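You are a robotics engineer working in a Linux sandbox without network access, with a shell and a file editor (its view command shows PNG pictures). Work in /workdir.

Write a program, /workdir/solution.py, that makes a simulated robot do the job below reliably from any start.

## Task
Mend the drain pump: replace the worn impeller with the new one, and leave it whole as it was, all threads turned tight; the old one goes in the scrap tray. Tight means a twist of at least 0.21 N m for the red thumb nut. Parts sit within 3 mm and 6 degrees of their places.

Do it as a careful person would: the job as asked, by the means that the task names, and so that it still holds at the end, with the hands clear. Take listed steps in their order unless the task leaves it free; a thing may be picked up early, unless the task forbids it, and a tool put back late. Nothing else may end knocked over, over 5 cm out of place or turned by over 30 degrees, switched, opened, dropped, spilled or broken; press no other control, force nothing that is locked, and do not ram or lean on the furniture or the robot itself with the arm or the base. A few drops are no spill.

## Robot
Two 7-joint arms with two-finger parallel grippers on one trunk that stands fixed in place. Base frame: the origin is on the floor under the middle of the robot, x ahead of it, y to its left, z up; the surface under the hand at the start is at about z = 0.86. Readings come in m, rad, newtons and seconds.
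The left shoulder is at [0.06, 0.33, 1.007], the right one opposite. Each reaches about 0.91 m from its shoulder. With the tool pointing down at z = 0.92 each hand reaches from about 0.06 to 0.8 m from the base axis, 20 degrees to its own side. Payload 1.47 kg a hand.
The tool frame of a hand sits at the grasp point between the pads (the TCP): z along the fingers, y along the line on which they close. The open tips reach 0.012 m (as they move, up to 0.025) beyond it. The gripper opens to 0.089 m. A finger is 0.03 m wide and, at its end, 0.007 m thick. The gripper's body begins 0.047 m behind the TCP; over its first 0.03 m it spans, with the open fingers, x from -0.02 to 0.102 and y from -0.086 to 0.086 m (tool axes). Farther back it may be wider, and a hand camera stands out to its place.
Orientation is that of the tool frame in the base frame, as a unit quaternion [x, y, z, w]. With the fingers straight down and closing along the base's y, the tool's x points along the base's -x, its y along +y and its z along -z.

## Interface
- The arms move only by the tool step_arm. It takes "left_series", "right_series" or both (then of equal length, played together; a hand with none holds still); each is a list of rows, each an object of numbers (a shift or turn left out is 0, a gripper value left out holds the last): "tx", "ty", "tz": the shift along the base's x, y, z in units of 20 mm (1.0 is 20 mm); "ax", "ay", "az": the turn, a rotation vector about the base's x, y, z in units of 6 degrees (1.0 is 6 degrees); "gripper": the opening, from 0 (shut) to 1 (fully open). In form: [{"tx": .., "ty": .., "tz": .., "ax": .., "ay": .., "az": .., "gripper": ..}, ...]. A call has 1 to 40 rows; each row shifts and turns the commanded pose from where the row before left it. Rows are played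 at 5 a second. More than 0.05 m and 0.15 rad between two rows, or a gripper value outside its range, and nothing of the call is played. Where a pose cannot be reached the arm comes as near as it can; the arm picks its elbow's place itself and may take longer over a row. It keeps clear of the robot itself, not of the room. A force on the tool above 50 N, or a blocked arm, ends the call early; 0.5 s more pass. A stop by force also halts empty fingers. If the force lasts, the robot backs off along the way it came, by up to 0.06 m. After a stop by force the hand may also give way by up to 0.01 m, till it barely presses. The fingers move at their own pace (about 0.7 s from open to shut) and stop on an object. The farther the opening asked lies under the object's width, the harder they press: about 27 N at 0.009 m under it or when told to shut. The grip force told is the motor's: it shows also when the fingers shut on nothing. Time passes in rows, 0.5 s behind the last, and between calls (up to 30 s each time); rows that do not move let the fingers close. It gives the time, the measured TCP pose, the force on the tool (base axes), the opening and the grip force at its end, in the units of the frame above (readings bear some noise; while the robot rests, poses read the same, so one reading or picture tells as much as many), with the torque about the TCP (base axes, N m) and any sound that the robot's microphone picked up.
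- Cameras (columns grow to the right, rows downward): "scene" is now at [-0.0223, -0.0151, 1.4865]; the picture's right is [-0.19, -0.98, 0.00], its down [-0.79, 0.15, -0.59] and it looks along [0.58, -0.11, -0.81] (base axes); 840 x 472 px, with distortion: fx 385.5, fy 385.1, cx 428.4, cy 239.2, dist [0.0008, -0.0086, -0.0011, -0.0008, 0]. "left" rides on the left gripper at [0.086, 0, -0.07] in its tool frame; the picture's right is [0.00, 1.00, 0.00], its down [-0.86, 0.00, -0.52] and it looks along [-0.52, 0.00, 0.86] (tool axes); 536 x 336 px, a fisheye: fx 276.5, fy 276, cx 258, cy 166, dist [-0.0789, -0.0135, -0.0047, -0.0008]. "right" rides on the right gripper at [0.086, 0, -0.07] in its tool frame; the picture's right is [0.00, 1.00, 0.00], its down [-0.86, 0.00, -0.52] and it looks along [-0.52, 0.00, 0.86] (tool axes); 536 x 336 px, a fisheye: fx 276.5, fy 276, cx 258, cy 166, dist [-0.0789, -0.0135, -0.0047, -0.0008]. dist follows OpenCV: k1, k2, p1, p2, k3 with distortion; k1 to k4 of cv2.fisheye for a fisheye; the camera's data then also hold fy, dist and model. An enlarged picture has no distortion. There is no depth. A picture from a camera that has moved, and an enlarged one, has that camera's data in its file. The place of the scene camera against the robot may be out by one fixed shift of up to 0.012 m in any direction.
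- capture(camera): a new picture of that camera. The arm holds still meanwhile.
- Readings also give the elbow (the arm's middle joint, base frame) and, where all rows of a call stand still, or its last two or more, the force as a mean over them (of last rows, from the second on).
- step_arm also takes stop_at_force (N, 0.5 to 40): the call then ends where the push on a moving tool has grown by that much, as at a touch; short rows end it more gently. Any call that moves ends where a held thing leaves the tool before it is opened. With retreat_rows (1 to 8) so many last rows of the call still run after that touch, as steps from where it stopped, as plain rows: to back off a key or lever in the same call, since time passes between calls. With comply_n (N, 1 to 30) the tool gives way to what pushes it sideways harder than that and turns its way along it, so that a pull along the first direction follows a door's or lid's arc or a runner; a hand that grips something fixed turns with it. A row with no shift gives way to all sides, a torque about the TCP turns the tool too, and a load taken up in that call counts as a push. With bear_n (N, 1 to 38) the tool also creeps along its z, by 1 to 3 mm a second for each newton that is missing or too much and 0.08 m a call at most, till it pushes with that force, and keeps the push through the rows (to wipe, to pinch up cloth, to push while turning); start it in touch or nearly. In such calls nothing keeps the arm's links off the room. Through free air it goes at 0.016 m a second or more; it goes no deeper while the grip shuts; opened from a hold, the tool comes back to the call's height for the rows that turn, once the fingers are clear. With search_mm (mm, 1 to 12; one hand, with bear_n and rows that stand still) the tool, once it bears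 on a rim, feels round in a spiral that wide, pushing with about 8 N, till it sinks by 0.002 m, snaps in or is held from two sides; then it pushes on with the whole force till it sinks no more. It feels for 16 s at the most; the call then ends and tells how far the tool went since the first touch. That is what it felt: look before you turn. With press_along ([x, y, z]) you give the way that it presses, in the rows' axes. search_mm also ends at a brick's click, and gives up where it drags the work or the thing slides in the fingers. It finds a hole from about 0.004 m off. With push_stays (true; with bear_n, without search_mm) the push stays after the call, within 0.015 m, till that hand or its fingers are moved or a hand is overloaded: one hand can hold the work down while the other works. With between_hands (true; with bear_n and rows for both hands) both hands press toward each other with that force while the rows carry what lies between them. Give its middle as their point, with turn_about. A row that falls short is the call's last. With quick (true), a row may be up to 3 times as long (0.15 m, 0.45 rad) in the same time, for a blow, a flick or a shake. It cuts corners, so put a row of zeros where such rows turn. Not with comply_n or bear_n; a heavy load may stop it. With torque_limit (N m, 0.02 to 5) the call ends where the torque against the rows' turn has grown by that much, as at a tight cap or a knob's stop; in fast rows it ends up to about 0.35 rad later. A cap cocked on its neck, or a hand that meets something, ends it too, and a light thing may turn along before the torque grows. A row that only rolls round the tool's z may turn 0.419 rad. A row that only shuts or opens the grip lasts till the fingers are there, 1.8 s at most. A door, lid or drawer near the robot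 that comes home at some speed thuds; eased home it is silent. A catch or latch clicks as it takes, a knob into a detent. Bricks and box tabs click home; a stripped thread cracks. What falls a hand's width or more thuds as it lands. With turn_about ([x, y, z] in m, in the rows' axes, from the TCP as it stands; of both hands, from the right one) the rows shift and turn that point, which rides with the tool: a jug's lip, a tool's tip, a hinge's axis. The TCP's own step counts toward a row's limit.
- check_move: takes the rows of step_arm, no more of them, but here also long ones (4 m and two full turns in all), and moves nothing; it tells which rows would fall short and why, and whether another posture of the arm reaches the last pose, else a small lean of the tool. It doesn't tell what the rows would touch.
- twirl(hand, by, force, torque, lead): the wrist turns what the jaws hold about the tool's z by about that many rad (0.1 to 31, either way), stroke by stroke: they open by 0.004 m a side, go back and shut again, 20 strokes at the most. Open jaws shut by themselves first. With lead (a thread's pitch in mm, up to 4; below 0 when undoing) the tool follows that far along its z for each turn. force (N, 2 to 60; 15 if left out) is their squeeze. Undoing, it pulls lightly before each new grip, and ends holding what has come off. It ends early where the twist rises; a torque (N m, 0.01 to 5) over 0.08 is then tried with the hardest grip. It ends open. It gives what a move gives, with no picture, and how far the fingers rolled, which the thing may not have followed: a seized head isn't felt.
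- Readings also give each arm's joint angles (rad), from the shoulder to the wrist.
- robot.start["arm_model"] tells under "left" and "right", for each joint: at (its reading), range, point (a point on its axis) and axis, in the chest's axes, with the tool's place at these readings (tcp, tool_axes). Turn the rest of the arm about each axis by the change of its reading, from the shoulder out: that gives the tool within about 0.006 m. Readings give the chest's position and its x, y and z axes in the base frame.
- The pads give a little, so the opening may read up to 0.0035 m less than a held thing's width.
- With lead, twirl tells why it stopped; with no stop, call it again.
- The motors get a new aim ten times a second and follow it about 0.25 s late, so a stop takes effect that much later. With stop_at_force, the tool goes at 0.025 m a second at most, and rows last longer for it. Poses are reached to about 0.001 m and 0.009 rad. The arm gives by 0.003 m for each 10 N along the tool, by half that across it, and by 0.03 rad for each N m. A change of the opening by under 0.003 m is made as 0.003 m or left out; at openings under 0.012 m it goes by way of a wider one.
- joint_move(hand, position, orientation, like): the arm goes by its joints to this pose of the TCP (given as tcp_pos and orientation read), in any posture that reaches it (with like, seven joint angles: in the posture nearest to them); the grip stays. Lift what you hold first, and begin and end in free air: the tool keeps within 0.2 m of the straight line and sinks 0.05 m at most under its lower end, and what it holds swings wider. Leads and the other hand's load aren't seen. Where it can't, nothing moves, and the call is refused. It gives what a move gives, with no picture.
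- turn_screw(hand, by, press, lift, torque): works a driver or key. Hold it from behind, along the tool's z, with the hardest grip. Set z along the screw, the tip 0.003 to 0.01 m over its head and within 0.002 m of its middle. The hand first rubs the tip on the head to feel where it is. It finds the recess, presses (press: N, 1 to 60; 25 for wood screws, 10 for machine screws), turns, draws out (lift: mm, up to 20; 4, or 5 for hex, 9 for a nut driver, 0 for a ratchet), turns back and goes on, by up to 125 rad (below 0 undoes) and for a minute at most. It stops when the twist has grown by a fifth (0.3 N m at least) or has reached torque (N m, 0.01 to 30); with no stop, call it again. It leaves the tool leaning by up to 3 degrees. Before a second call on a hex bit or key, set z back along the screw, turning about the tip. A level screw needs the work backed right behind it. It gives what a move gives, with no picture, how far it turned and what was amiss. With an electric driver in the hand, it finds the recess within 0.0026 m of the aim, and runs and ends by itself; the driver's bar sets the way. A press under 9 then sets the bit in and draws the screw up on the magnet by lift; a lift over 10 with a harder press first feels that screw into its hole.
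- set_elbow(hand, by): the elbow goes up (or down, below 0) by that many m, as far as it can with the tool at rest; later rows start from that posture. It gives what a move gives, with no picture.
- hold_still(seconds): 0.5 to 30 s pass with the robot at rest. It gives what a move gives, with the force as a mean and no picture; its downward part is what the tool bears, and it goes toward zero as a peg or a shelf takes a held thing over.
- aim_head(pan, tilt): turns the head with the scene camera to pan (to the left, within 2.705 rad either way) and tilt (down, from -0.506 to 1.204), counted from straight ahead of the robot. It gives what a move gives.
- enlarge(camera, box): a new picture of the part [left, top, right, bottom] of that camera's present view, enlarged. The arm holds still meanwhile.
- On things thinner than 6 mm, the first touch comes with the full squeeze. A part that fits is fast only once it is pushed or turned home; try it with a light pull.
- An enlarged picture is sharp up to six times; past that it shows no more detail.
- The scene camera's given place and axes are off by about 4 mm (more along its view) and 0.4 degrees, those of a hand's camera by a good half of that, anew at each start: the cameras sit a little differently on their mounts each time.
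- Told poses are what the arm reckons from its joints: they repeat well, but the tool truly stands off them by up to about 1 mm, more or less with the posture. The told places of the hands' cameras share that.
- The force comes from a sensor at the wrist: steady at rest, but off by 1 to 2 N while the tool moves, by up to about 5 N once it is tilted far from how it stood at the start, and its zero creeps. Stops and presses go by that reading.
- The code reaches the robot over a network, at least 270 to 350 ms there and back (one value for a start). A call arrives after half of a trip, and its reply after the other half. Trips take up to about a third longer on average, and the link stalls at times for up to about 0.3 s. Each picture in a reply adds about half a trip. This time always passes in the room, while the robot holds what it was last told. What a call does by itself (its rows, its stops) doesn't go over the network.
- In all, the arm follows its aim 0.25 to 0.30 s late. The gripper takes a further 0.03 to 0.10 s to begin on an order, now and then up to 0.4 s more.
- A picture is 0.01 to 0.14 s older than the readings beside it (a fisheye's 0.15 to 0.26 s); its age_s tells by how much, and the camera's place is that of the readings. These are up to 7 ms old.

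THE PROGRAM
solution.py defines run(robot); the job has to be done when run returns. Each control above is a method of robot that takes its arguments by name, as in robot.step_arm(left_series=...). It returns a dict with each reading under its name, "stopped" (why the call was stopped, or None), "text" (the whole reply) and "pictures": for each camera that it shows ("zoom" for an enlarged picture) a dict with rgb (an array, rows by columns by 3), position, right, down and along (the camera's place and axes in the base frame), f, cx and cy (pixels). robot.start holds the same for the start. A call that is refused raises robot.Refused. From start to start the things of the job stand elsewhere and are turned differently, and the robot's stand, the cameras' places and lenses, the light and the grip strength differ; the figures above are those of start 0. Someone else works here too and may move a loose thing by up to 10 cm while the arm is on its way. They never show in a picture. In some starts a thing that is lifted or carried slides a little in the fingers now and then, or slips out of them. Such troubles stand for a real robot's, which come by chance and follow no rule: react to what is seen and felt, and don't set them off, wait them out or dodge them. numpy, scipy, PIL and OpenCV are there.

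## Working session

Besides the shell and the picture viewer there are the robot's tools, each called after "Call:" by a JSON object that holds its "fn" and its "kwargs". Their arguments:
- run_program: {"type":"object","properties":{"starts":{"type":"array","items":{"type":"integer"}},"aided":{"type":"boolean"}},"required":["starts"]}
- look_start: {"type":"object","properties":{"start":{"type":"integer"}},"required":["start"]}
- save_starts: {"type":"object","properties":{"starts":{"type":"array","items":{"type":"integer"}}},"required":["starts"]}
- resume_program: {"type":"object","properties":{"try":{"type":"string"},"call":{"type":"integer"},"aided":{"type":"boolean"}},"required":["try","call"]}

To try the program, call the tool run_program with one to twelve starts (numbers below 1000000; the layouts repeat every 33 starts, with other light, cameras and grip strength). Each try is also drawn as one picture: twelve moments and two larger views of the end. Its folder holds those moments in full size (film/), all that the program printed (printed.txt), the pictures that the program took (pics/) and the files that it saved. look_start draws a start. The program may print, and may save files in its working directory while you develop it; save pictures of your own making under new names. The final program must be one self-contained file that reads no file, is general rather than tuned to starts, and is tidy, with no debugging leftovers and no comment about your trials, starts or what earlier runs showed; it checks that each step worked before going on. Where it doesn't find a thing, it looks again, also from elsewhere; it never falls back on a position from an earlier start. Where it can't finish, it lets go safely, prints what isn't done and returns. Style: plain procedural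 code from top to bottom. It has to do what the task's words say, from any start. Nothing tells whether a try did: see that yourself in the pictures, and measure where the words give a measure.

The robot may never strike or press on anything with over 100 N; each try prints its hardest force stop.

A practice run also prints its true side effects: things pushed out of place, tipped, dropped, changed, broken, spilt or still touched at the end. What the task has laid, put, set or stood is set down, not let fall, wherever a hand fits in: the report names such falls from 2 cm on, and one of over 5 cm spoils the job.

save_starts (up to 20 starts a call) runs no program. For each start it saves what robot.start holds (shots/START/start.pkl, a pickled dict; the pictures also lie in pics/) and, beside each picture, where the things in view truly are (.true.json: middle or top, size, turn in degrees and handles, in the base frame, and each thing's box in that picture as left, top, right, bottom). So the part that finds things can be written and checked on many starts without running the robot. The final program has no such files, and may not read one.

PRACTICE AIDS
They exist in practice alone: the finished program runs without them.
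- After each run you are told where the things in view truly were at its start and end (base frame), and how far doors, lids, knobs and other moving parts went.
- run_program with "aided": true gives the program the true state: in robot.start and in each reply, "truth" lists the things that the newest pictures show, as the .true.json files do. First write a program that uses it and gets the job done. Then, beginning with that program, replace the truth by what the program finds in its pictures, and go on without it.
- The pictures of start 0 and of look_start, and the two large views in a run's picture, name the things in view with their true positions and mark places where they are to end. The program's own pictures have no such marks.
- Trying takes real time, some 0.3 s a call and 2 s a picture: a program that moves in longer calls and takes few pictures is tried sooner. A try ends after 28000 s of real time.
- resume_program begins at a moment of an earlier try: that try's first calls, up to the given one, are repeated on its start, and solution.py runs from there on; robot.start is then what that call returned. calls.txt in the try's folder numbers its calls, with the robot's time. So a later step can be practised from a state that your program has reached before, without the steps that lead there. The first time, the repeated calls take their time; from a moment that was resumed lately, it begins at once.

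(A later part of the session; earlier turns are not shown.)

```bash
cd /workdir && ls runs/018_start4; cut -c1-210 runs/018_start4/log.txt
```

```text
calls.txt
film
film.png
log.txt
pics
printed.txt
rec.pkl
solution.py
state0.pkl
state1.pkl
===== step 0 find the things calls=0 t=None wall=0
  [1] t=1 l n=3 p=[386.8, 60.1, 1220.5] yaw=-155.8 e=[0.0, 0.3, 0.5] F=[0.0, 0.0, -0.1] T=[-0.01, 0.0, 0.01] g=88.8  
  [2] t=7 l n=24 p=[281.1, 498.9, 1251.2] yaw=37.9 e=[1.1, -1.1, 1.2] F=[0.0, 0.0, 0.1] T=[0.01, 0.02, 0.0] g=88.8  
  [3] t=9 r n=3 p=[314.1, -233.5, 1237.3] yaw=155.8 e=[0.2, 0.4, 0.1] F=[0.0, 0.7, -0.2] T=[-0.11, -0.01, 0.0] g=88.8  
  [4] t=14 r n=24 p=[280.2, -519.1, 1248.9] yaw=-40.9 e=[0.2, 0.9, -1.1] F=[-0.2, 0.5, 0.1] T=[-0.06, -0.04, -0.01] g=88.8  
  <1> scan pump share=0.78 at=[392.7, -175.0, 860.0] yaw=-76.8 tilt=0.0 err=[6.7, 4.1, 0.0] dyaw=0.2 truetilt=0
  <2> scan tray share=0.94 at=[444.4, 65.2, 854.5] yaw=90.0 tilt=0.1 
  <3> scan new impeller share=0.91 at=[313.5, 26.7, 864.1] yaw=26.0 tilt=0.0 err=[5.5, 4.7, 0.1] dyaw=2.0 truetilt=0
  [6] t=29 r n=10 p=[270.1, -174.6, 1198.9] yaw=36.4 e=[0.1, 0.4, -1.1] F=[0.0, 0.4, 0.1] T=[-0.06, 0.0, 0.0] g=88.8  
  [7] t=31 r n=4 p=[366.0, -188.4, 1088.7] yaw=25.1 e=[0.5, -0.8, -1.3] F=[-0.1, 0.7, 0.1] T=[-0.11, -0.01, -0.01] g=60.1  
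  <4> glance pump share=0.87 at=[384.7, -177.2, 864.3] yaw=-77.2 tilt=0.2 err=[-1.1, 2.0, 4.3] dyaw=-0.2 truetilt=0
  [9] t=36 r n=14 p=[385.9, -177.4, 1089.2] yaw=-83.5 e=[1.2, -0.2, -0.8] F=[-0.2, 0.3, -0.1] T=[-0.05, -0.04, 0.0] g=60.1  
  [11] t=40 r n=7 p=[349.9, -159.7, 1089.6] yaw=-26.2 e=[1.0, -0.3, -0.4] F=[0.1, 0.3, 0.1] T=[-0.05, 0.01, -0.01] g=60.1  
  [13] t=44 r n=13 p=[386.0, -177.5, 1089.5] yaw=76.9 e=[1.3, -0.3, -0.5] F=[0.2, 0.5, 0.4] T=[-0.08, 0.03, 0.0] g=60.1  
  [15] t=47 r n=7 p=[407.1, -199.8, 1089.5] yaw=134.3 e=[1.5, -1.1, -0.5] F=[0.0, 0.5, 0.2] T=[-0.08, 0.01, 0.0] g=60.1  
mount [ 2.04 -1.31  4.02  3.65  0.67 -3.13] [ 0.3857 -0.1788  0.86  ] [0.0001 0.0003] 0.850132625994695
  <5> mount pump share=0.85 at=[385.7, -178.8, 860.0] yaw=-77.0 tilt=0.0 err=[-0.3, 0.2, 0.0] dyaw=-0.0 truetilt=0
  <6> mount pump share=0.85 at=[385.7, -178.8, 860.0] yaw=-77.0 tilt=0.0 err=[-0.3, 0.2, 0.0] dyaw=-0.0 truetilt=0
  <7> mount pump share=0.85 at=[385.7, -178.8, 860.0] yaw=-77.0 tilt=0.0 err=[-0.3, 0.2, 0.0] dyaw=-0.0 truetilt=0
  <8> mount pump share=0.85 at=[385.7, -178.8, 860.0] yaw=-77.0 tilt=0.0 err=[-0.3, 0.2, 0.0] dyaw=-0.0 truetilt=0
  <9> mount pump share=0.85 at=[385.7, -178.8, 860.0] yaw=-77.0 tilt=0.0 err=[-0.3, 0.2, 0.0] dyaw=-0.0 truetilt=0
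===== step 1 take off the first nut calls=16 t=46.8 wall=57
  [17] t=54 r n=16 p=[375.5, -127.6, 1079.7] yaw=13.1 e=[1.7, -0.5, -0.3] F=[0.1, 0.1, 0.2] T=[-0.03, 0.02, 0.0] g=38.0  
  <10> glance pump share=0.89 at=[386.3, -178.5, 860.1] yaw=-77.0 tilt=0.1 err=[0.2, 0.5, 0.1] dyaw=-0.0 truetilt=0
  [19] t=58 r n=14 p=[375.6, -127.7, 1079.5] yaw=-98.6 e=[1.2, -0.8, -0.5] F=[0.5, 0.2, 0.1] T=[-0.04, 0.07, 0.01] g=38.0  
  [20] t=60 r n=2 p=[375.1, -127.4, 1037.5] yaw=-98.6 e=[0.7, -0.5, -0.5] F=[0.2, 0.5, 0.2] T=[-0.07, 0.03, 0.0] g=38.0  
  [21] t=62 r n=5 p=[375.3, -127.5, 1015.5] yaw=-98.8 e=[0.9, -0.6, -0.5] F=[-0.1, 0.4, 0.1] T=[-0.06, -0.01, 0.0] g=38.0 {'stop_at_force': 6} 
  [22] t=63 r n=1 p=[374.5, -126.5, 1015.7] yaw=-98.8 e=[1.1, -0.2, -0.8] F=[0.0, 0.2, 0.4] T=[-0.03, -0.01, 0.0] g=38.0  
  [23] t=64 r n=1 p=[374.5, -127.8, 1016.6] yaw=-98.8 e=[1.2, -1.0, -0.2] F=[-0.1, 0.2, 0.4] T=[-0.02, 0.0, 0.0] g=38.0  
  [24] t=65 r n=1 p=[374.7, -126.5, 1015.5] yaw=-99.2 e=[1.5, -0.6, -0.7] F=[0.1, 0.3, -0.3] T=[-0.05, 0.02, 0.0] g=38.0  
  [25] t=66 r n=1 p=[374.5, -127.8, 1015.6] yaw=-98.6 e=[1.7, -1.4, -1.1] F=[0.1, 0.5, 0.0] T=[-0.08, 0.02, 0.0] g=38.0  
  [26] t=68 r n=2 p=[374.0, -127.7, 1015.6] yaw=-98.6 e=[1.2, -1.3, -1.1] F=[-2.2, 0.3, 0.5] T=[-0.03, 0.18, -0.02] g=27.7  
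  [27] t=71 r n=12 p=[373.4, -126.7, 1016.4] yaw=165.1 e=[0.6, -0.3, -1.0] F=[-2.5, 1.0, 0.1] T=[0.21, 0.0, -0.02] g=27.1  
  [28] t=72 r n=2 p=[374.5, -127.0, 1017.3] yaw=164.6 e=[1.7, -0.6, -0.1] F=[0.3, 0.3, 0.2] T=[-0.06, 0.04, 0.0] g=38.3  
  [29] t=76 r n=12 p=[374.5, -127.5, 1017.1] yaw=-98.9 e=[1.7, -1.1, -0.3] F=[0.5, 0.4, -0.1] T=[-0.07, 0.07, 0.01] g=38.3  
  [30] t=77 r n=1 p=[375.3, -127.4, 1017.1] yaw=-98.6 e=[0.9, -0.5, 0.4] F=[0.4, 0.3, 0.2] T=[-0.05, 0.07, 0.0] g=38.3  
  [31] t=78 r n=1 p=[374.5, -127.5, 1015.5] yaw=-99.2 e=[1.1, -1.1, -0.9] F=[0.4, 0.9, 0.1] T=[-0.13, 0.06, 0.0] g=38.3  
  [32] t=79 r n=1 p=[374.6, -126.2, 1017.1] yaw=-98.6 e=[1.4, -0.3, -0.5] F=[0.0, 0.5, 0.2] T=[-0.08, 0.0, 0.0] g=38.3  
  [33] t=80 r n=1 p=[374.5, -127.5, 1017.2] yaw=-99.1 e=[1.5, -0.9, -0.0] F=[0.4, 0.6, 0.3] T=[-0.1, 0.06, 0.0] g=38.3  
  [34] t=82 r n=1 p=[373.8, -126.2, 1016.1] yaw=-99.1 e=[1.0, -0.2, -0.7] F=[0.2, 0.1, 0.4] T=[-0.02, 0.03, 0.0] g=38.3  
  [35] t=83 r n=2 p=[374.4, -126.2, 1016.2] yaw=-98.6 e=[1.6, -0.2, -0.6] F=[0.1, 0.8, 0.3] T=[-0.12, 0.04, 0.0] g=27.1  
  [36] t=86 r n=12 p=[374.8, -127.4, 1017.0] yaw=164.8 e=[2.0, -1.4, -0.5] F=[2.8, 0.5, -1.5] T=[-0.06, 0.01, -0.02] g=27.1  
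  [37] t=88 r n=2 p=[374.0, -126.9, 1017.8] yaw=164.9 e=[1.2, -0.9, 0.3] F=[0.2, 0.3, -0.2] T=[-0.05, 0.03, 0.0] g=38.3  
  [38] t=91 r n=12 p=[373.9, -127.0, 1018.0] yaw=-98.7 e=[1.1, -1.0, 0.5] F=[0.0, 0.2, 0.2] T=[-0.03, 0.0, 0.01] g=38.3  
  [39] t=93 r n=1 p=[375.9, -127.4, 1017.7] yaw=-99.0 e=[1.5, -0.5, 0.2] F=[0.2, 0.3, -0.5] T=[-0.02, 0.03, 0.0] g=38.3  
  [40] t=94 r n=1 p=[373.8, -126.8, 1017.9] yaw=-99.0 e=[1.0, -0.4, 0.7] F=[0.5, 0.3, 0.0] T=[-0.04, 0.08, 0.01] g=38.3  
  [41] t=95 r n=1 p=[375.2, -127.1, 1016.8] yaw=-99.0 e=[1.8, -0.5, 0.0] F=[0.2, 0.1, 0.0] T=[-0.03, 0.04, 0.0] g=38.3  
  [42] t=96 r n=1 p=[373.8, -127.1, 1017.8] yaw=-98.5 e=[1.2, -0.7, 0.3] F=[0.4, 0.3, 0.2] T=[-0.05, 0.06, 0.0] g=38.3  
  [43] t=97 r n=1 p=[374.9, -127.1, 1018.0] yaw=-99.0 e=[1.7, -0.8, 0.9] F=[0.1, 0.6, 0.3] T=[-0.09, 0.02, 0.0] g=38.3  
  [44] t=99 r n=2 p=[374.0, -126.9, 1017.8] yaw=-99.0 e=[0.8, -0.6, 0.7] F=[-2.4, 0.6, 0.5] T=[-0.1, 0.08, 0.01] g=27.7  
  [45] t=102 r n=12 p=[374.1, -126.9, 1018.7] yaw=164.8 e=[0.9, -0.6, 0.8] F=[-2.4, 0.4, 0.5] T=[-0.04, 0.08, -0.03] g=27.7  
  [46] t=104 r n=2 p=[374.4, -127.0, 1018.8] yaw=164.4 e=[1.2, -0.7, 0.9] F=[0.2, 0.3, -0.1] T=[-0.05, 0.03, 0.0] g=37.6  
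  [47] t=107 r n=12 p=[374.5, -126.7, 1018.6] yaw=-98.9 e=[1.3, -0.4, 0.7] F=[0.7, 0.3, -0.1] T=[-0.04, 0.11, 0.0] g=37.6  
  [48] t=108 r n=1 p=[375.4, -127.5, 1018.6] yaw=-98.8 e=[1.0, -0.6, 0.4] F=[0.2, 0.3, 0.0] T=[-0.05, 0.04, 0.0] g=37.6  
  [49] t=109 r n=1 p=[375.3, -127.5, 1018.5] yaw=-98.8 e=[2.0, -1.2, 0.7] F=[0.5, 0.4, 0.0] T=[-0.06, 0.08, 0.0] g=37.6  
  [50] t=110 r n=1 p=[374.1, -127.4, 1018.5] yaw=-98.8 e=[1.7, -1.6, 1.0] F=[0.5, 0.5, -0.1] T=[-0.08, 0.07, 0.0] g=37.6  
  [51] t=112 r n=1 p=[374.6, -126.3, 1017.8] yaw=-99.3 e=[1.9, -1.0, 0.6] F=[-0.4, 0.3, 0.1] T=[-0.05, -0.06, 0.0] g=37.6  
  [52] t=113 r n=1 p=[374.0, -127.5, 1018.4] yaw=-98.8 e=[1.5, -1.5, 0.8] F=[0.0, 0.0, 0.1] T=[0.01, 0.0, 0.0] g=37.6  
  [53] t=114 r n=2 p=[373.8, -127.5, 1018.5] yaw=-98.8 e=[1.3, -1.5, 0.9] F=[-0.6, 0.3, 0.3] T=[-0.03, 0.04, 0.0] g=28.1  
  [54] t=118 r n=12 p=[373.6, -126.8, 1019.4] yaw=164.8 e=[1.1, -0.8, 1.1] F=[-0.4, 0.8, 0.5] T=[-0.05, 0.03, -0.02] g=28.1  
  [55] t=119 r n=2 p=[373.6, -126.8, 1019.4] yaw=164.8 e=[1.1, -0.8, 1.1] F=[0.1, 0.3, 0.3] T=[-0.05, 0.02, 0.0] g=38.0  
  [56] t=122 r n=12 p=[374.0, -127.1, 1019.5] yaw=-98.8 e=[1.5, -1.1, 1.2] F=[0.2, 0.7, -0.1] T=[-0.1, 0.03, 0.01] g=38.0  
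  [57] t=123 r n=1 p=[376.2, -127.4, 1020.6] yaw=-99.1 e=[1.8, -0.5, 1.7] F=[0.2, 0.8, 0.0] T=[-0.12, 0.03, 0.01] g=38.0  
  [58] t=125 r n=1 p=[374.1, -127.2, 1018.5] yaw=-98.9 e=[1.6, -0.8, 1.2] F=[0.2, 0.2, 0.0] T=[-0.03, 0.03, 0.0] g=38.0  
  [59] t=126 r n=1 p=[374.2, -127.2, 1018.6] yaw=-98.9 e=[1.4, -1.1, 0.9] F=[0.4, 0.1, 0.1] T=[-0.02, 0.05, 0.0] g=38.0  
  [60] t=127 r n=1 p=[374.1, -127.4, 1019.6] yaw=-98.9 e=[1.2, -1.5, 1.6] F=[-0.1, 0.1, 0.1] T=[-0.01, -0.01, 0.0] g=38.0  
  [61] t=128 r n=1 p=[374.2, -126.3, 1018.5] yaw=-98.9 e=[1.0, -0.9, 1.2] F=[-0.2, 0.4, 0.2] T=[-0.06, -0.04, 0.0] g=38.0  
  [62] t=130 r n=2 p=[374.1, -126.4, 1018.5] yaw=-99.1 e=[0.9, -1.0, 1.2] F=[-0.5, 0.5, 0.5] T=[-0.07, -0.03, 0.0] g=27.7  
  [63] t=133 r n=12 p=[374.6, -127.1, 1019.3] yaw=164.8 e=[1.4, -1.7, 1.2] F=[-0.9, -1.6, 0.5] T=[-0.1, 0.0, 0.0] g=27.7  
  [64] t=134 r n=2 p=[375.0, -126.1, 1019.1] yaw=164.8 e=[1.8, -0.7, 1.0] F=[0.1, 0.2, 0.0] T=[-0.04, 0.02, 0.0] g=37.6  
  [65] t=138 r n=12 p=[374.0, -126.6, 1019.4] yaw=-98.8 e=[0.8, -1.2, 1.3] F=[0.2, 0.2, 0.0] T=[-0.04, 0.02, 0.0] g=37.6  
  [66] t=139 r n=1 p=[376.2, -127.8, 1021.8] yaw=-99.1 e=[1.8, -0.9, 2.1] F=[0.0, 0.5, 0.2] T=[-0.07, 0.0, 0.0] g=37.6  
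  [67] t=140 r n=1 p=[373.7, -126.6, 1019.1] yaw=-99.1 e=[1.2, -0.6, 1.6] F=[0.3, 0.6, 0.1] T=[-0.09, 0.04, 0.0] g=37.6  
  [68] t=141 r n=1 p=[373.7, -126.8, 1019.1] yaw=-99.1 e=[0.5, -0.4, 1.0] F=[0.3, 0.7, 0.2] T=[-0.11, 0.05, 0.0] g=37.6  
  [69] t=142 r n=1 p=[375.0, -127.0, 1020.3] yaw=-98.4 e=[1.1, -0.5, 1.7] F=[0.0, 0.7, -0.3] T=[-0.1, 0.01, 0.0] g=37.6  
  [70] t=143 r n=1 p=[374.9, -128.2, 1019.8] yaw=-99.1 e=[1.7, -1.7, 1.8] F=[-0.1, 0.4, -0.1] T=[-0.06, -0.03, 0.0] g=37.6  
  [71] t=145 r n=2 p=[374.2, -127.5, 1019.9] yaw=-99.0 e=[1.0, -1.0, 1.9] F=[-2.3, 0.9, -0.1] T=[-0.07, 0.1, 0.03] g=27.1  
  [72] t=148 r n=12 p=[373.6, -126.6, 1020.8] yaw=164.8 e=[0.4, -0.1, 2.1] F=[-3.2, 2.7, 0.2] T=[0.09, -0.05, -0.02] g=27.1  
  [73] t=150 r n=2 p=[374.2, -128.0, 1021.0] yaw=164.4 e=[1.0, -1.5, 2.3] F=[-0.1, 0.4, -0.5] T=[-0.06, -0.02, 0.01] g=38.3  
  [74] t=153 r n=12 p=[374.7, -127.8, 1020.8] yaw=-99.2 e=[1.5, -1.3, 2.1] F=[0.1, 0.7, -0.1] T=[-0.1, 0.02, 0.0] g=38.3  
  [75] t=154 r n=1 p=[376.0, -128.0, 1022.8] yaw=-98.9 e=[1.6, -1.1, 2.4] F=[-0.3, 0.4, 0.1] T=[-0.05, -0.05, 0.0] g=38.3  
  [76] t=156 r n=1 p=[373.5, -126.4, 1020.6] yaw=-98.9 e=[0.8, -0.6, 2.6] F=[-0.1, 0.6, 0.1] T=[-0.08, -0.02, 0.0] g=38.3  
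  [77] t=157 r n=1 p=[374.9, -127.9, 1019.6] yaw=-98.9 e=[1.3, -1.5, 1.8] F=[-0.2, 0.4, 0.0] T=[-0.05, -0.03, 0.0] g=38.3  
  [78] t=158 r n=1 p=[375.0, -126.7, 1020.7] yaw=-98.9 e=[1.9, -1.3, 2.1] F=[-0.4, 0.6, 0.0] T=[-0.09, -0.05, 0.0] g=38.3  
  [79] t=159 r n=1 p=[373.9, -126.3, 1020.7] yaw=-98.9 e=[1.4, -0.6, 2.4] F=[-0.3, 0.6, 0.3] T=[-0.1, -0.04, -0.01] g=38.3  
  [80] t=161 r n=2 p=[374.3, -126.3, 1020.8] yaw=-98.9 e=[1.8, -0.6, 2.5] F=[1.3, 0.5, 0.0] T=[-0.07, -0.03, -0.01] g=27.1  
  [81] t=164 r n=12 p=[374.2, -127.0, 1021.7] yaw=164.5 e=[1.7, -1.3, 2.7] F=[2.9, 1.1, -0.8] T=[-0.11, -0.02, -0.03] g=27.1  
  [82] t=166 r n=3 p=[374.1, -127.0, 1021.7] yaw=164.7 e=[1.6, -1.3, 1.2] F=[1.4, 1.6, -4.5] T=[-0.12, -0.04, 0.03] g=27.1  
  [83] t=168 r n=2 p=[374.2, -126.9, 1021.7] yaw=164.5 e=[1.7, -1.2, 1.2] F=[0.1, 0.4, -0.1] T=[-0.06, 0.02, -0.01] g=38.3  
  [84] t=171 r n=12 p=[374.0, -127.0, 1022.9] yaw=-98.8 e=[1.5, -1.3, 2.4] F=[0.0, 0.4, 0.2] T=[-0.06, 0.0, 0.0] g=38.3  
  [85] t=172 r n=1 p=[375.9, -128.2, 1023.6] yaw=-99.1 e=[1.5, -1.3, 2.5] F=[0.0, 0.8, 0.3] T=[-0.12, -0.01, 0.0] g=38.3  
  [86] t=173 r n=1 p=[373.9, -126.9, 1021.6] yaw=-99.1 e=[1.1, -1.3, 3.0] F=[0.1, 0.8, 0.1] T=[-0.11, 0.02, 0.01] g=38.3  
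  [87] t=175 r n=1 p=[374.9, -127.0, 1020.6] yaw=-99.1 e=[1.6, -1.3, 2.4] F=[-0.3, 0.8, 0.4] T=[-0.12, -0.04, 0.0] g=38.3  
  [88] t=176 r n=1 p=[374.2, -127.1, 1021.6] yaw=-98.6 e=[1.4, -1.5, 2.9] F=[-0.3, 0.5, 0.3] T=[-0.08, -0.03, 0.01] g=38.3  
  [89] t=177 r n=1 p=[375.1, -127.0, 1020.6] yaw=-99.1 e=[2.1, -1.5, 2.4] F=[-0.1, 0.7, -0.5] T=[-0.11, -0.01, 0.0] g=38.3  
  [90] t=179 r n=2 p=[374.1, -127.0, 1020.2] yaw=-99.1 e=[1.1, -1.5, 2.0] F=[-2.9, 0.7, 0.2] T=[-0.11, 0.04, 0.0] g=27.7  
  [91] t=183 r n=12 p=[374.2, -127.0, 1021.0] yaw=164.7 e=[1.2, -1.5, 2.0] F=[0.3, 1.3, -2.7] T=[-0.09, -0.06, 0.03] g=27.7  
  [92] t=184 r n=3 p=[374.2, -127.0, 1021.0] yaw=164.7 e=[1.2, -1.5, 0.5] F=[0.4, 1.3, -6.3] T=[-0.08, -0.02, 0.02] g=27.7  
  [93] t=187 r n=2 p=[374.1, -127.0, 1020.0] yaw=164.6 e=[1.1, -1.5, -0.5] F=[0.2, 0.6, -0.4] T=[-0.09, 0.03, 0.0] g=38.0  
  [94] t=190 r n=12 p=[374.9, -127.0, 1023.0] yaw=-99.1 e=[1.9, -1.5, 2.5] F=[-0.3, 0.1, 0.1] T=[-0.02, -0.04, 0.0] g=38.0  
  [95] t=192 r n=1 p=[375.9, -128.8, 1025.4] yaw=-99.3 e=[1.5, -1.9, 3.5] F=[0.2, 0.7, 0.1] T=[-0.1, 0.03, 0.0] g=38.0  
  [96] t=193 r n=1 p=[374.3, -126.3, 1022.2] yaw=-98.8 e=[1.5, -1.3, 3.3] F=[-0.2, 0.9, 0.1] T=[-0.13, -0.02, -0.01] g=38.0  
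  [97] t=194 r n=1 p=[374.1, -127.5, 1022.5] yaw=-98.8 e=[1.2, -1.8, 4.0] F=[0.1, 0.4, -0.1] T=[-0.07, 0.02, 0.0] g=38.0  
  [98] t=195 r n=1 p=[374.1, -127.5, 1020.9] yaw=-98.8 e=[0.9, -2.4, 3.0] F=[0.0, 0.5, 0.1] T=[-0.08, 0.0, 0.0] g=38.0  
  [99] t=196 r n=1 p=[375.3, -126.6, 1022.1] yaw=-99.3 e=[1.8, -2.0, 3.3] F=[0.3, 0.4, 0.0] T=[-0.06, 0.05, 0.0] g=38.0  
  [100] t=198 r n=2 p=[374.2, -126.3, 1022.0] yaw=-99.3 e=[0.7, -1.7, 3.2] F=[-3.3, 0.5, 0.3] T=[-0.09, 0.04, 0.01] g=28.1  
  [101] t=201 r n=12 p=[374.7, -126.7, 1023.3] yaw=164.3 e=[1.2, -2.1, 3.7] F=[-0.1, 0.7, -0.5] T=[-0.16, 0.01, 0.0] g=28.1  
  [102] t=203 r n=3 p=[374.8, -126.7, 1024.2] yaw=164.3 e=[1.3, -2.1, 3.1] F=[-0.2, 0.9, 0.0] T=[-0.13, -0.04, 0.0] g=28.1  
  [103] t=204 r n=2 p=[374.8, -126.7, 1024.1] yaw=164.3 e=[1.3, -2.1, 3.0] F=[-0.4, 0.9, -0.5] T=[-0.14, -0.06, 0.0] g=28.1  
  [104] t=207 r n=9 p=[374.6, -126.5, 1051.1] yaw=164.3 e=[1.1, -1.9, 4.0] F=[0.3, 0.7, -0.2] T=[-0.1, 0.04, 0.0] g=28.1 {'stop_at_force': 14} 
  [105] t=208 r n=3 p=[374.4, -126.9, 1093.6] yaw=164.3 e=[0.9, -2.3, 3.6] F=[0.0, 0.4, -0.3] T=[-0.07, -0.01, 0.0] g=28.1  
  [106] t=210 r n=1 p=[373.9, -124.3, 1090.3] yaw=164.8 e=[0.4, 0.3, 0.3] F=[0.0, 0.4, 0.2] T=[-0.06, 0.0, 0.0] g=28.1  
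  [107] t=214 r n=20 p=[260.4, -91.8, 928.9] yaw=50.4 e=[0.4, 0.2, -0.1] F=[0.0, 0.4, -0.1] T=[-0.05, -0.01, 0.0] g=28.1  
  <11> hold first nut share=0.87 at=[260.8, -91.7, 900.2] yaw=-113.8 tilt=0.4 err=[-0.2, 0.3, 0.2] dyaw=-133.8 truetilt=0
  <12> slid first nut share=0.81 at=[262.1, -90.4, 901.9] yaw=-113.8 tilt=2.3 err=[0.9, 1.4, 1.9] dyaw=-133.8 truetilt=0
  [109] t=218 r n=3 p=[260.0, -92.2, 894.4] yaw=49.9 e=[0.4, 0.1, 0.3] F=[-0.3, 0.3, -0.1] T=[-0.04, -0.04, 0.0] g=28.1 {'stop_at_force': 6} 
  [110] t=220 r n=8 p=[260.6, -91.8, 889.2] yaw=49.9 e=[0.0, 0.0, 0.0] F=[0.1, 0.1, 0.1] T=[0.0, 0.01, 0.0] g=28.1 {'stop_at_force': 3} stopped in row 8 (right hand): the force on the tool changed
set down first nut [ 0.261  -0.0916  0.8601]
  [111] t=221 r n=2 p=[260.6, -91.8, 889.2] yaw=49.9 e=[0.0, 0.0, 0.0] F=[0.0, 0.1, 0.3] T=[-0.02, 0.01, 0.0] g=38.0  
  [112] t=223 r n=3 p=[260.0, -92.1, 919.3] yaw=49.9 e=[-0.6, -0.3, 0.1] F=[0.1, 0.2, -0.2] T=[-0.03, 0.01, 0.0] g=38.0  
  [113] t=226 r n=8 p=[269.7, -92.5, 1200.7] yaw=48.9 e=[-0.3, -0.7, 0.7] F=[0.3, 0.3, 0.0] T=[-0.06, 0.03, -0.01] g=38.0  
  [114] t=229 r n=11 p=[278.8, -520.4, 1249.8] yaw=-40.7 e=[-1.2, -0.4, -0.2] F=[0.6, 0.5, -0.4] T=[-0.08, 0.08, 0.01] g=38.0  
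===== end calls=114 t=228.8 wall=351
```

```bash
cd /workdir && grep -v "n=1 " runs/018_start1/log.txt | cut -c1-170 | head -75; head -30 runs/018_start4/calls.txt | cut -c1-250
```

```text
===== step 0 find the things calls=0 t=None wall=0
  [1] t=1 l n=3 p=[355.6, 164.9, 1256.5] yaw=-155.9 e=[0.1, 0.2, 0.0] F=[-0.3, -0.2, 0.0] T=[0.04, -0.05, 0.0] g=88.7  
  [2] t=7 l n=24 p=[280.9, 501.0, 1249.6] yaw=37.7 e=[0.9, 1.0, -0.4] F=[-0.1, -0.9, -0.2] T=[0.14, -0.02, 0.0] g=88.7  
  [3] t=8 r n=3 p=[363.8, -145.6, 1230.1] yaw=156.0 e=[0.2, -0.2, -0.1] F=[-0.2, 0.2, 0.1] T=[-0.02, -0.04, 0.02] g=88.7  
  [4] t=14 r n=24 p=[279.4, -520.4, 1249.7] yaw=-41.1 e=[-0.6, -0.4, -0.3] F=[0.1, 0.0, 0.1] T=[0.01, 0.01, 0.01] g=88.7  
  <1> scan pump share=0.73 at=[400.2, -16.1, 858.4] yaw=83.3 tilt=0.1 err=[15.2, 4.8, -1.6] dyaw=1.3 truetilt=0
  <2> scan tray share=0.94 at=[547.4, 214.3, 861.9] yaw=-88.5 tilt=0.2 
  <3> scan new impeller share=0.86 at=[417.4, 244.9, 863.0] yaw=-19.0 tilt=0.0 err=[15.4, 5.9, -1.0] dyaw=1.0 truetilt=0
  [6] t=31 r n=13 p=[269.2, -16.0, 1199.9] yaw=56.1 e=[-0.8, 0.1, -0.1] F=[0.2, 0.2, 0.1] T=[-0.01, 0.02, 0.01] g=88.7  
  [7] t=33 r n=4 p=[376.3, -36.3, 1090.2] yaw=42.6 e=[-1.9, 0.1, 0.2] F=[0.2, 0.2, 0.2] T=[-0.01, 0.02, 0.01] g=60.0  
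  <4> glance pump share=0.86 at=[381.5, -23.1, 860.9] yaw=-97.5 tilt=0.1 err=[-3.4, -2.3, 0.9] dyaw=0.5 truetilt=0
  [9] t=38 r n=13 p=[380.5, -23.3, 1090.0] yaw=-65.3 e=[-1.0, -0.2, 0.0] F=[0.1, 0.2, 0.0] T=[0.0, 0.02, 0.02] g=60.0  
  [11] t=41 r n=7 p=[340.8, -17.6, 1090.1] yaw=-7.8 e=[-1.1, 0.0, 0.1] F=[0.2, 0.2, 0.0] T=[0.0, 0.02, 0.01] g=60.0  
  [13] t=44 r n=13 p=[379.7, -22.7, 1090.2] yaw=95.4 e=[-1.8, 0.4, 0.2] F=[0.0, 0.0, 0.1] T=[0.02, 0.0, 0.01] g=60.0  
  [15] t=47 r n=7 p=[406.2, -36.8, 1090.4] yaw=152.7 e=[-1.9, 0.2, 0.4] F=[0.2, 0.3, 0.2] T=[-0.01, 0.03, 0.01] g=60.0  
mount [-0.23 -3.93 -1.44 -1.78  0.92  0.47] [ 0.3841 -0.0208  0.86  ] [ 0.0017 -0.0019] 0.8859724612736661
  <5> mount pump share=0.89 at=[384.1, -20.8, 860.0] yaw=-97.6 tilt=0.1 err=[-0.8, 0.1, -0.0] dyaw=0.4 truetilt=0
  <6> mount pump share=0.89 at=[384.1, -20.8, 860.0] yaw=-97.6 tilt=0.1 err=[-0.8, 0.1, -0.0] dyaw=0.4 truetilt=0
  <7> mount pump share=0.89 at=[384.1, -20.8, 860.0] yaw=-97.6 tilt=0.1 err=[-0.8, 0.1, -0.0] dyaw=0.4 truetilt=0
  <8> mount pump share=0.89 at=[384.1, -20.8, 860.0] yaw=-97.6 tilt=0.1 err=[-0.8, 0.1, -0.0] dyaw=0.4 truetilt=0
  <9> mount pump share=0.89 at=[384.1, -20.8, 860.0] yaw=-97.6 tilt=0.1 err=[-0.8, 0.1, -0.0] dyaw=0.4 truetilt=0
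===== step 1 take off the first nut calls=16 t=47.2 wall=57
  [17] t=55 r n=21 p=[388.9, 31.8, 1080.1] yaw=-7.5 e=[-2.2, 0.0, 0.1] F=[0.0, 0.1, 0.2] T=[0.0, -0.02, 0.0] g=38.1  
  <10> glance pump share=0.85 at=[384.0, -20.9, 860.2] yaw=-97.5 tilt=0.2 err=[-0.8, 0.1, 0.2] dyaw=0.5 truetilt=0
  [20] t=60 r n=10 p=[390.7, 31.7, 1080.1] yaw=-84.5 e=[-0.2, 0.0, 0.1] F=[0.0, 0.0, 0.1] T=[0.01, -0.01, 0.01] g=38.1  
  [21] t=61 r n=2 p=[391.0, 31.7, 1038.3] yaw=-84.4 e=[0.1, 0.0, 0.3] F=[-0.3, 0.0, 0.5] T=[0.02, -0.03, 0.01] g=38.1  
  [22] t=63 r n=5 p=[390.9, 31.8, 1015.7] yaw=-84.4 e=[-0.0, 0.1, -0.3] F=[0.0, 0.2, 0.1] T=[-0.02, 0.0, 0.02] g=38.1 {'stop_at_force': 6} 
  [23] t=65 r n=2 p=[391.3, 31.9, 1016.1] yaw=-84.4 e=[0.4, 0.2, 0.1] F=[0.9, 0.0, 1.4] T=[0.07, 0.15, 0.04] g=27.2  
  [24] t=68 r n=12 p=[392.0, 31.5, 1016.7] yaw=179.1 e=[1.1, -0.2, -0.0] F=[2.4, -0.6, 0.2] T=[-0.08, -0.05, -0.01] g=27.2  
  [25] t=69 r n=2 p=[391.1, 31.0, 1016.7] yaw=179.1 e=[0.2, -0.7, -0.0] F=[0.1, 0.1, 0.1] T=[0.01, 0.01, 0.01] g=38.4  
  [26] t=73 r n=12 p=[390.7, 31.4, 1016.7] yaw=-84.5 e=[-0.2, -0.3, -0.0] F=[-0.3, 0.1, 0.1] T=[0.0, -0.05, 0.01] g=38.4  
  [31] t=78 r n=2 p=[391.0, 31.7, 1016.8] yaw=-84.2 e=[0.7, 0.4, 0.2] F=[1.6, 1.0, 0.0] T=[0.05, -0.04, -0.01] g=27.5  
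  [32] t=82 r n=12 p=[391.2, 31.5, 1017.6] yaw=179.0 e=[0.9, 0.2, 0.2] F=[2.9, 1.5, -0.2] T=[0.01, -0.01, -0.03] g=27.5  
  [33] t=83 r n=2 p=[390.2, 31.2, 1017.8] yaw=179.1 e=[-0.1, -0.1, 0.4] F=[0.0, 0.0, 0.0] T=[0.01, 0.0, 0.01] g=37.6  
  [34] t=86 r n=12 p=[390.2, 31.6, 1018.1] yaw=-84.7 e=[-0.1, 0.3, 0.7] F=[-0.1, 0.3, 0.1] T=[-0.02, -0.03, 0.02] g=37.6  
  [40] t=93 r n=2 p=[390.6, 31.8, 1017.6] yaw=-84.4 e=[-0.1, 0.1, 0.9] F=[-0.1, 0.3, 0.1] T=[0.0, -0.02, -0.01] g=28.1  
  [41] t=97 r n=12 p=[391.2, 31.6, 1018.2] yaw=179.5 e=[0.5, -0.1, 0.7] F=[0.2, 0.1, -0.2] T=[-0.01, -0.01, -0.02] g=28.1  
  [42] t=98 r n=2 p=[391.2, 31.6, 1018.2] yaw=179.4 e=[0.5, -0.1, 0.7] F=[0.0, 0.1, 0.0] T=[0.0, -0.01, 0.02] g=38.1  
  [43] t=101 r n=12 p=[390.5, 31.9, 1018.6] yaw=-84.6 e=[-0.2, 0.2, 1.1] F=[0.0, 0.2, 0.0] T=[-0.01, -0.01, 0.01] g=38.1  
  [49] t=108 r n=2 p=[390.7, 31.4, 1018.4] yaw=-84.3 e=[-0.3, 0.3, 1.4] F=[-2.0, -0.5, 0.1] T=[0.03, 0.05, 0.01] g=28.1  
  [50] t=111 r n=12 p=[390.3, 31.6, 1018.9] yaw=179.7 e=[-0.7, 0.5, 1.2] F=[-2.1, 2.2, -0.5] T=[0.16, 0.06, -0.02] g=28.1  
  [51] t=113 r n=2 p=[391.1, 31.1, 1019.2] yaw=179.2 e=[0.1, 0.0, 1.5] F=[0.1, 0.2, -0.1] T=[0.0, 0.0, 0.01] g=38.1  
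  [52] t=116 r n=12 p=[391.2, 30.9, 1019.4] yaw=-85.0 e=[0.2, -0.2, 1.7] F=[0.0, 0.0, -0.1] T=[0.01, -0.01, 0.0] g=38.1  
  [58] t=123 r n=2 p=[390.7, 31.5, 1018.7] yaw=-84.2 e=[-0.6, 0.1, 2.0] F=[-1.8, 1.0, 0.0] T=[0.0, 0.01, 0.02] g=27.5  
  [59] t=126 r n=12 p=[390.4, 31.8, 1019.3] yaw=179.4 e=[-0.9, 0.4, 1.8] F=[-2.8, -1.1, 0.8] T=[0.0, -0.01, -0.01] g=27.5  
  [60] t=128 r n=2 p=[390.4, 31.8, 1019.3] yaw=179.4 e=[-0.9, 0.4, 1.8] F=[-0.1, 0.1, 0.0] T=[-0.01, -0.01, 0.02] g=37.6  
  [61] t=131 r n=12 p=[390.5, 31.8, 1019.6] yaw=-84.5 e=[-0.8, 0.4, 2.1] F=[0.0, 0.1, 0.0] T=[0.0, 0.0, 0.01] g=37.6  
  [64] t=135 r n=2 p=[390.6, 31.7, 1019.4] yaw=-84.5 e=[-0.6, 0.1, 1.7] F=[-0.6, 0.1, 0.2] T=[-0.01, -0.01, -0.01] g=27.2  
  [65] t=139 r n=12 p=[390.7, 31.6, 1020.4] yaw=179.5 e=[-0.5, 0.0, 1.9] F=[0.1, 0.9, -2.0] T=[0.03, -0.04, 0.02] g=27.2  
  [66] t=141 r n=2 p=[390.8, 31.6, 1020.8] yaw=179.4 e=[-0.4, 0.0, 2.3] F=[-0.1, 0.0, 0.0] T=[0.01, -0.02, 0.0] g=38.4  
  [67] t=144 r n=12 p=[391.1, 32.0, 1021.3] yaw=-84.8 e=[-0.1, 0.4, 2.8] F=[0.1, 0.1, -0.1] T=[0.03, -0.01, 0.02] g=38.4  
  [73] t=151 r n=2 p=[390.5, 31.7, 1019.7] yaw=-84.2 e=[-1.0, 0.4, 2.0] F=[-1.7, -0.5, 0.1] T=[0.01, 0.02, -0.01] g=27.5  
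  [74] t=154 r n=12 p=[390.8, 31.6, 1020.7] yaw=179.2 e=[-0.7, 0.3, 2.3] F=[-0.3, 0.3, -1.5] T=[0.04, -0.04, 0.0] g=27.5  
  [75] t=156 r n=3 p=[390.8, 31.6, 1020.7] yaw=179.1 e=[-0.7, 0.3, 0.8] F=[0.0, 0.3, -4.8] T=[0.07, -0.03, 0.04] g=27.5  
  [76] t=158 r n=2 p=[390.8, 31.6, 1020.7] yaw=179.1 e=[-0.7, 0.3, 0.8] F=[-0.1, -0.1, -0.2] T=[0.03, -0.03, 0.0] g=37.6  
  [77] t=162 r n=12 p=[391.6, 31.7, 1022.1] yaw=-85.1 e=[0.1, 0.4, 2.2] F=[-0.1, 0.3, 0.1] T=[0.0, -0.04, 0.0] g=37.6  
  [83] t=168 r n=2 p=[390.8, 30.8, 1021.6] yaw=-84.2 e=[-0.3, 0.3, 3.0] F=[0.1, 0.1, 0.0] T=[0.0, 0.0, 0.0] g=28.1  
  [84] t=172 r n=12 p=[390.3, 31.6, 1022.3] yaw=179.5 e=[-0.8, 1.1, 2.9] F=[-2.6, 1.9, 0.3] T=[-0.01, -0.03, -0.01] g=28.1  
  [85] t=173 r n=3 p=[390.3, 31.6, 1022.3] yaw=179.5 e=[-0.8, 1.1, 1.4] F=[-1.7, 3.8, -3.0] T=[-0.1, -0.03, 0.0] g=28.1  
  [86] t=175 r n=2 p=[390.4, 31.7, 1022.3] yaw=179.7 e=[-0.7, 1.2, 1.4] F=[-0.2, 0.1, 0.0] T=[0.01, -0.04, 0.01] g=38.1  
  [87] t=178 r n=12 p=[390.3, 31.0, 1023.8] yaw=-84.9 e=[-0.8, 0.5, 2.9] F=[0.0, 0.2, 0.0] T=[-0.02, -0.01, 0.01] g=38.1  
  [93] t=185 r n=2 p=[390.8, 31.7, 1022.2] yaw=-84.6 e=[-0.0, 1.0, 3.8] F=[-0.1, 0.2, -0.1] T=[0.0, -0.01, 0.0] g=28.1  
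  [94] t=188 r n=12 p=[390.4, 31.5, 1023.2] yaw=179.3 e=[-0.4, 0.8, 4.0] F=[0.1, 0.2, -0.2] T=[0.01, -0.05, 0.02] g=28.1  
  [95] t=190 r n=3 p=[390.3, 31.4, 1024.4] yaw=179.2 e=[-0.5, 0.7, 3.7] F=[-0.4, 0.1, -0.2] T=[0.0, -0.07, 0.02] g=28.1  
  [96] t=191 r n=2 p=[390.3, 31.4, 1024.3] yaw=179.2 e=[-0.5, 0.7, 3.6] F=[0.0, 0.1, -0.4] T=[-0.01, -0.05, 0.01] g=28.1  
  [97] t=194 r n=9 p=[390.0, 31.5, 1051.1] yaw=179.2 e=[-0.8, 0.8, 4.4] F=[-0.2, 0.2, -0.3] T=[-0.01, -0.04, 0.0] g=28.1 {'stop_at_force': 14} 
  [98] t=195 r n=3 p=[390.7, 31.1, 1093.8] yaw=179.3 e=[-0.1, 0.4, 3.8] F=[0.0, 0.2, -0.3] T=[-0.01, -0.02, 0.01] g=28.1  
  [100] t=201 r n=22 p=[435.4, 132.0, 929.2] yaw=50.8 e=[-0.6, -0.0, 0.2] F=[-0.1, 0.3, -0.2] T=[-0.03, -0.03, 0.02] g=28.1  
  <11> hold first nut share=0.84 at=[435.2, 132.2, 899.9] yaw=-128.4 tilt=0.4 err=[0.2, 0.1, -0.1] dyaw=-116.4 truetilt=0
  <12> slid first nut share=0.88 at=[435.4, 132.5, 900.3] yaw=-128.4 tilt=0.4 err=[0.5, 0.4, 0.3] dyaw=-116.4 truetilt=0
  [102] t=204 r n=3 p=[435.4, 131.3, 894.5] yaw=50.8 e=[-0.2, -0.2, 0.4] F=[-0.1, 0.1, 0.0] T=[0.0, -0.04, 0.01] g=28.1 {'stop_at_force': 6} 
  [103] t=207 r n=8 p=[435.2, 131.8, 889.4] yaw=50.8 e=[0.0, 0.0, 0.0] F=[0.0, 0.2, 0.4] T=[0.0, -0.03, 0.04] g=28.1 {'stop_at_force': 3} stopped in row 8 (right hand): t
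set down first nut [0.4356 0.1323 0.8603]
  [104] t=208 r n=2 p=[435.2, 131.8, 889.4] yaw=50.8 e=[0.0, 0.0, 0.0] F=[-0.1, 0.1, -0.1] T=[0.01, -0.04, 0.02] g=38.1  
  [105] t=210 r n=3 p=[435.1, 130.9, 919.2] yaw=50.8 e=[-0.1, -0.9, -0.2] F=[0.0, 0.1, -0.1] T=[0.01, -0.02, 0.01] g=38.1  
1 1.4 s step_arm
2 7.1 s step_arm
3 8.6 s step_arm
4 14.4 s step_arm
5 14.8 s capture
6 29.4 s step_arm
7 31.3 s step_arm
8 31.6 s enlarge
9 36.1 s step_arm
10 36.5 s enlarge
11 39.8 s step_arm
12 40.3 s enlarge
13 43.9 s step_arm
14 44.3 s enlarge
15 46.8 s step_arm
16 47.1 s enlarge
17 53.6 s step_arm
18 54.0 s enlarge
19 58.4 s step_arm
20 59.7 s step_arm
21 61.6 s step_arm
22 62.8 s step_arm
23 63.9 s step_arm
24 65.0 s step_arm
25 66.2 s step_arm
26 67.7 s step_arm
27 71.0 s step_arm
28 72.5 s step_arm
29 75.8 s step_arm
30 77.0 s step_arm
```

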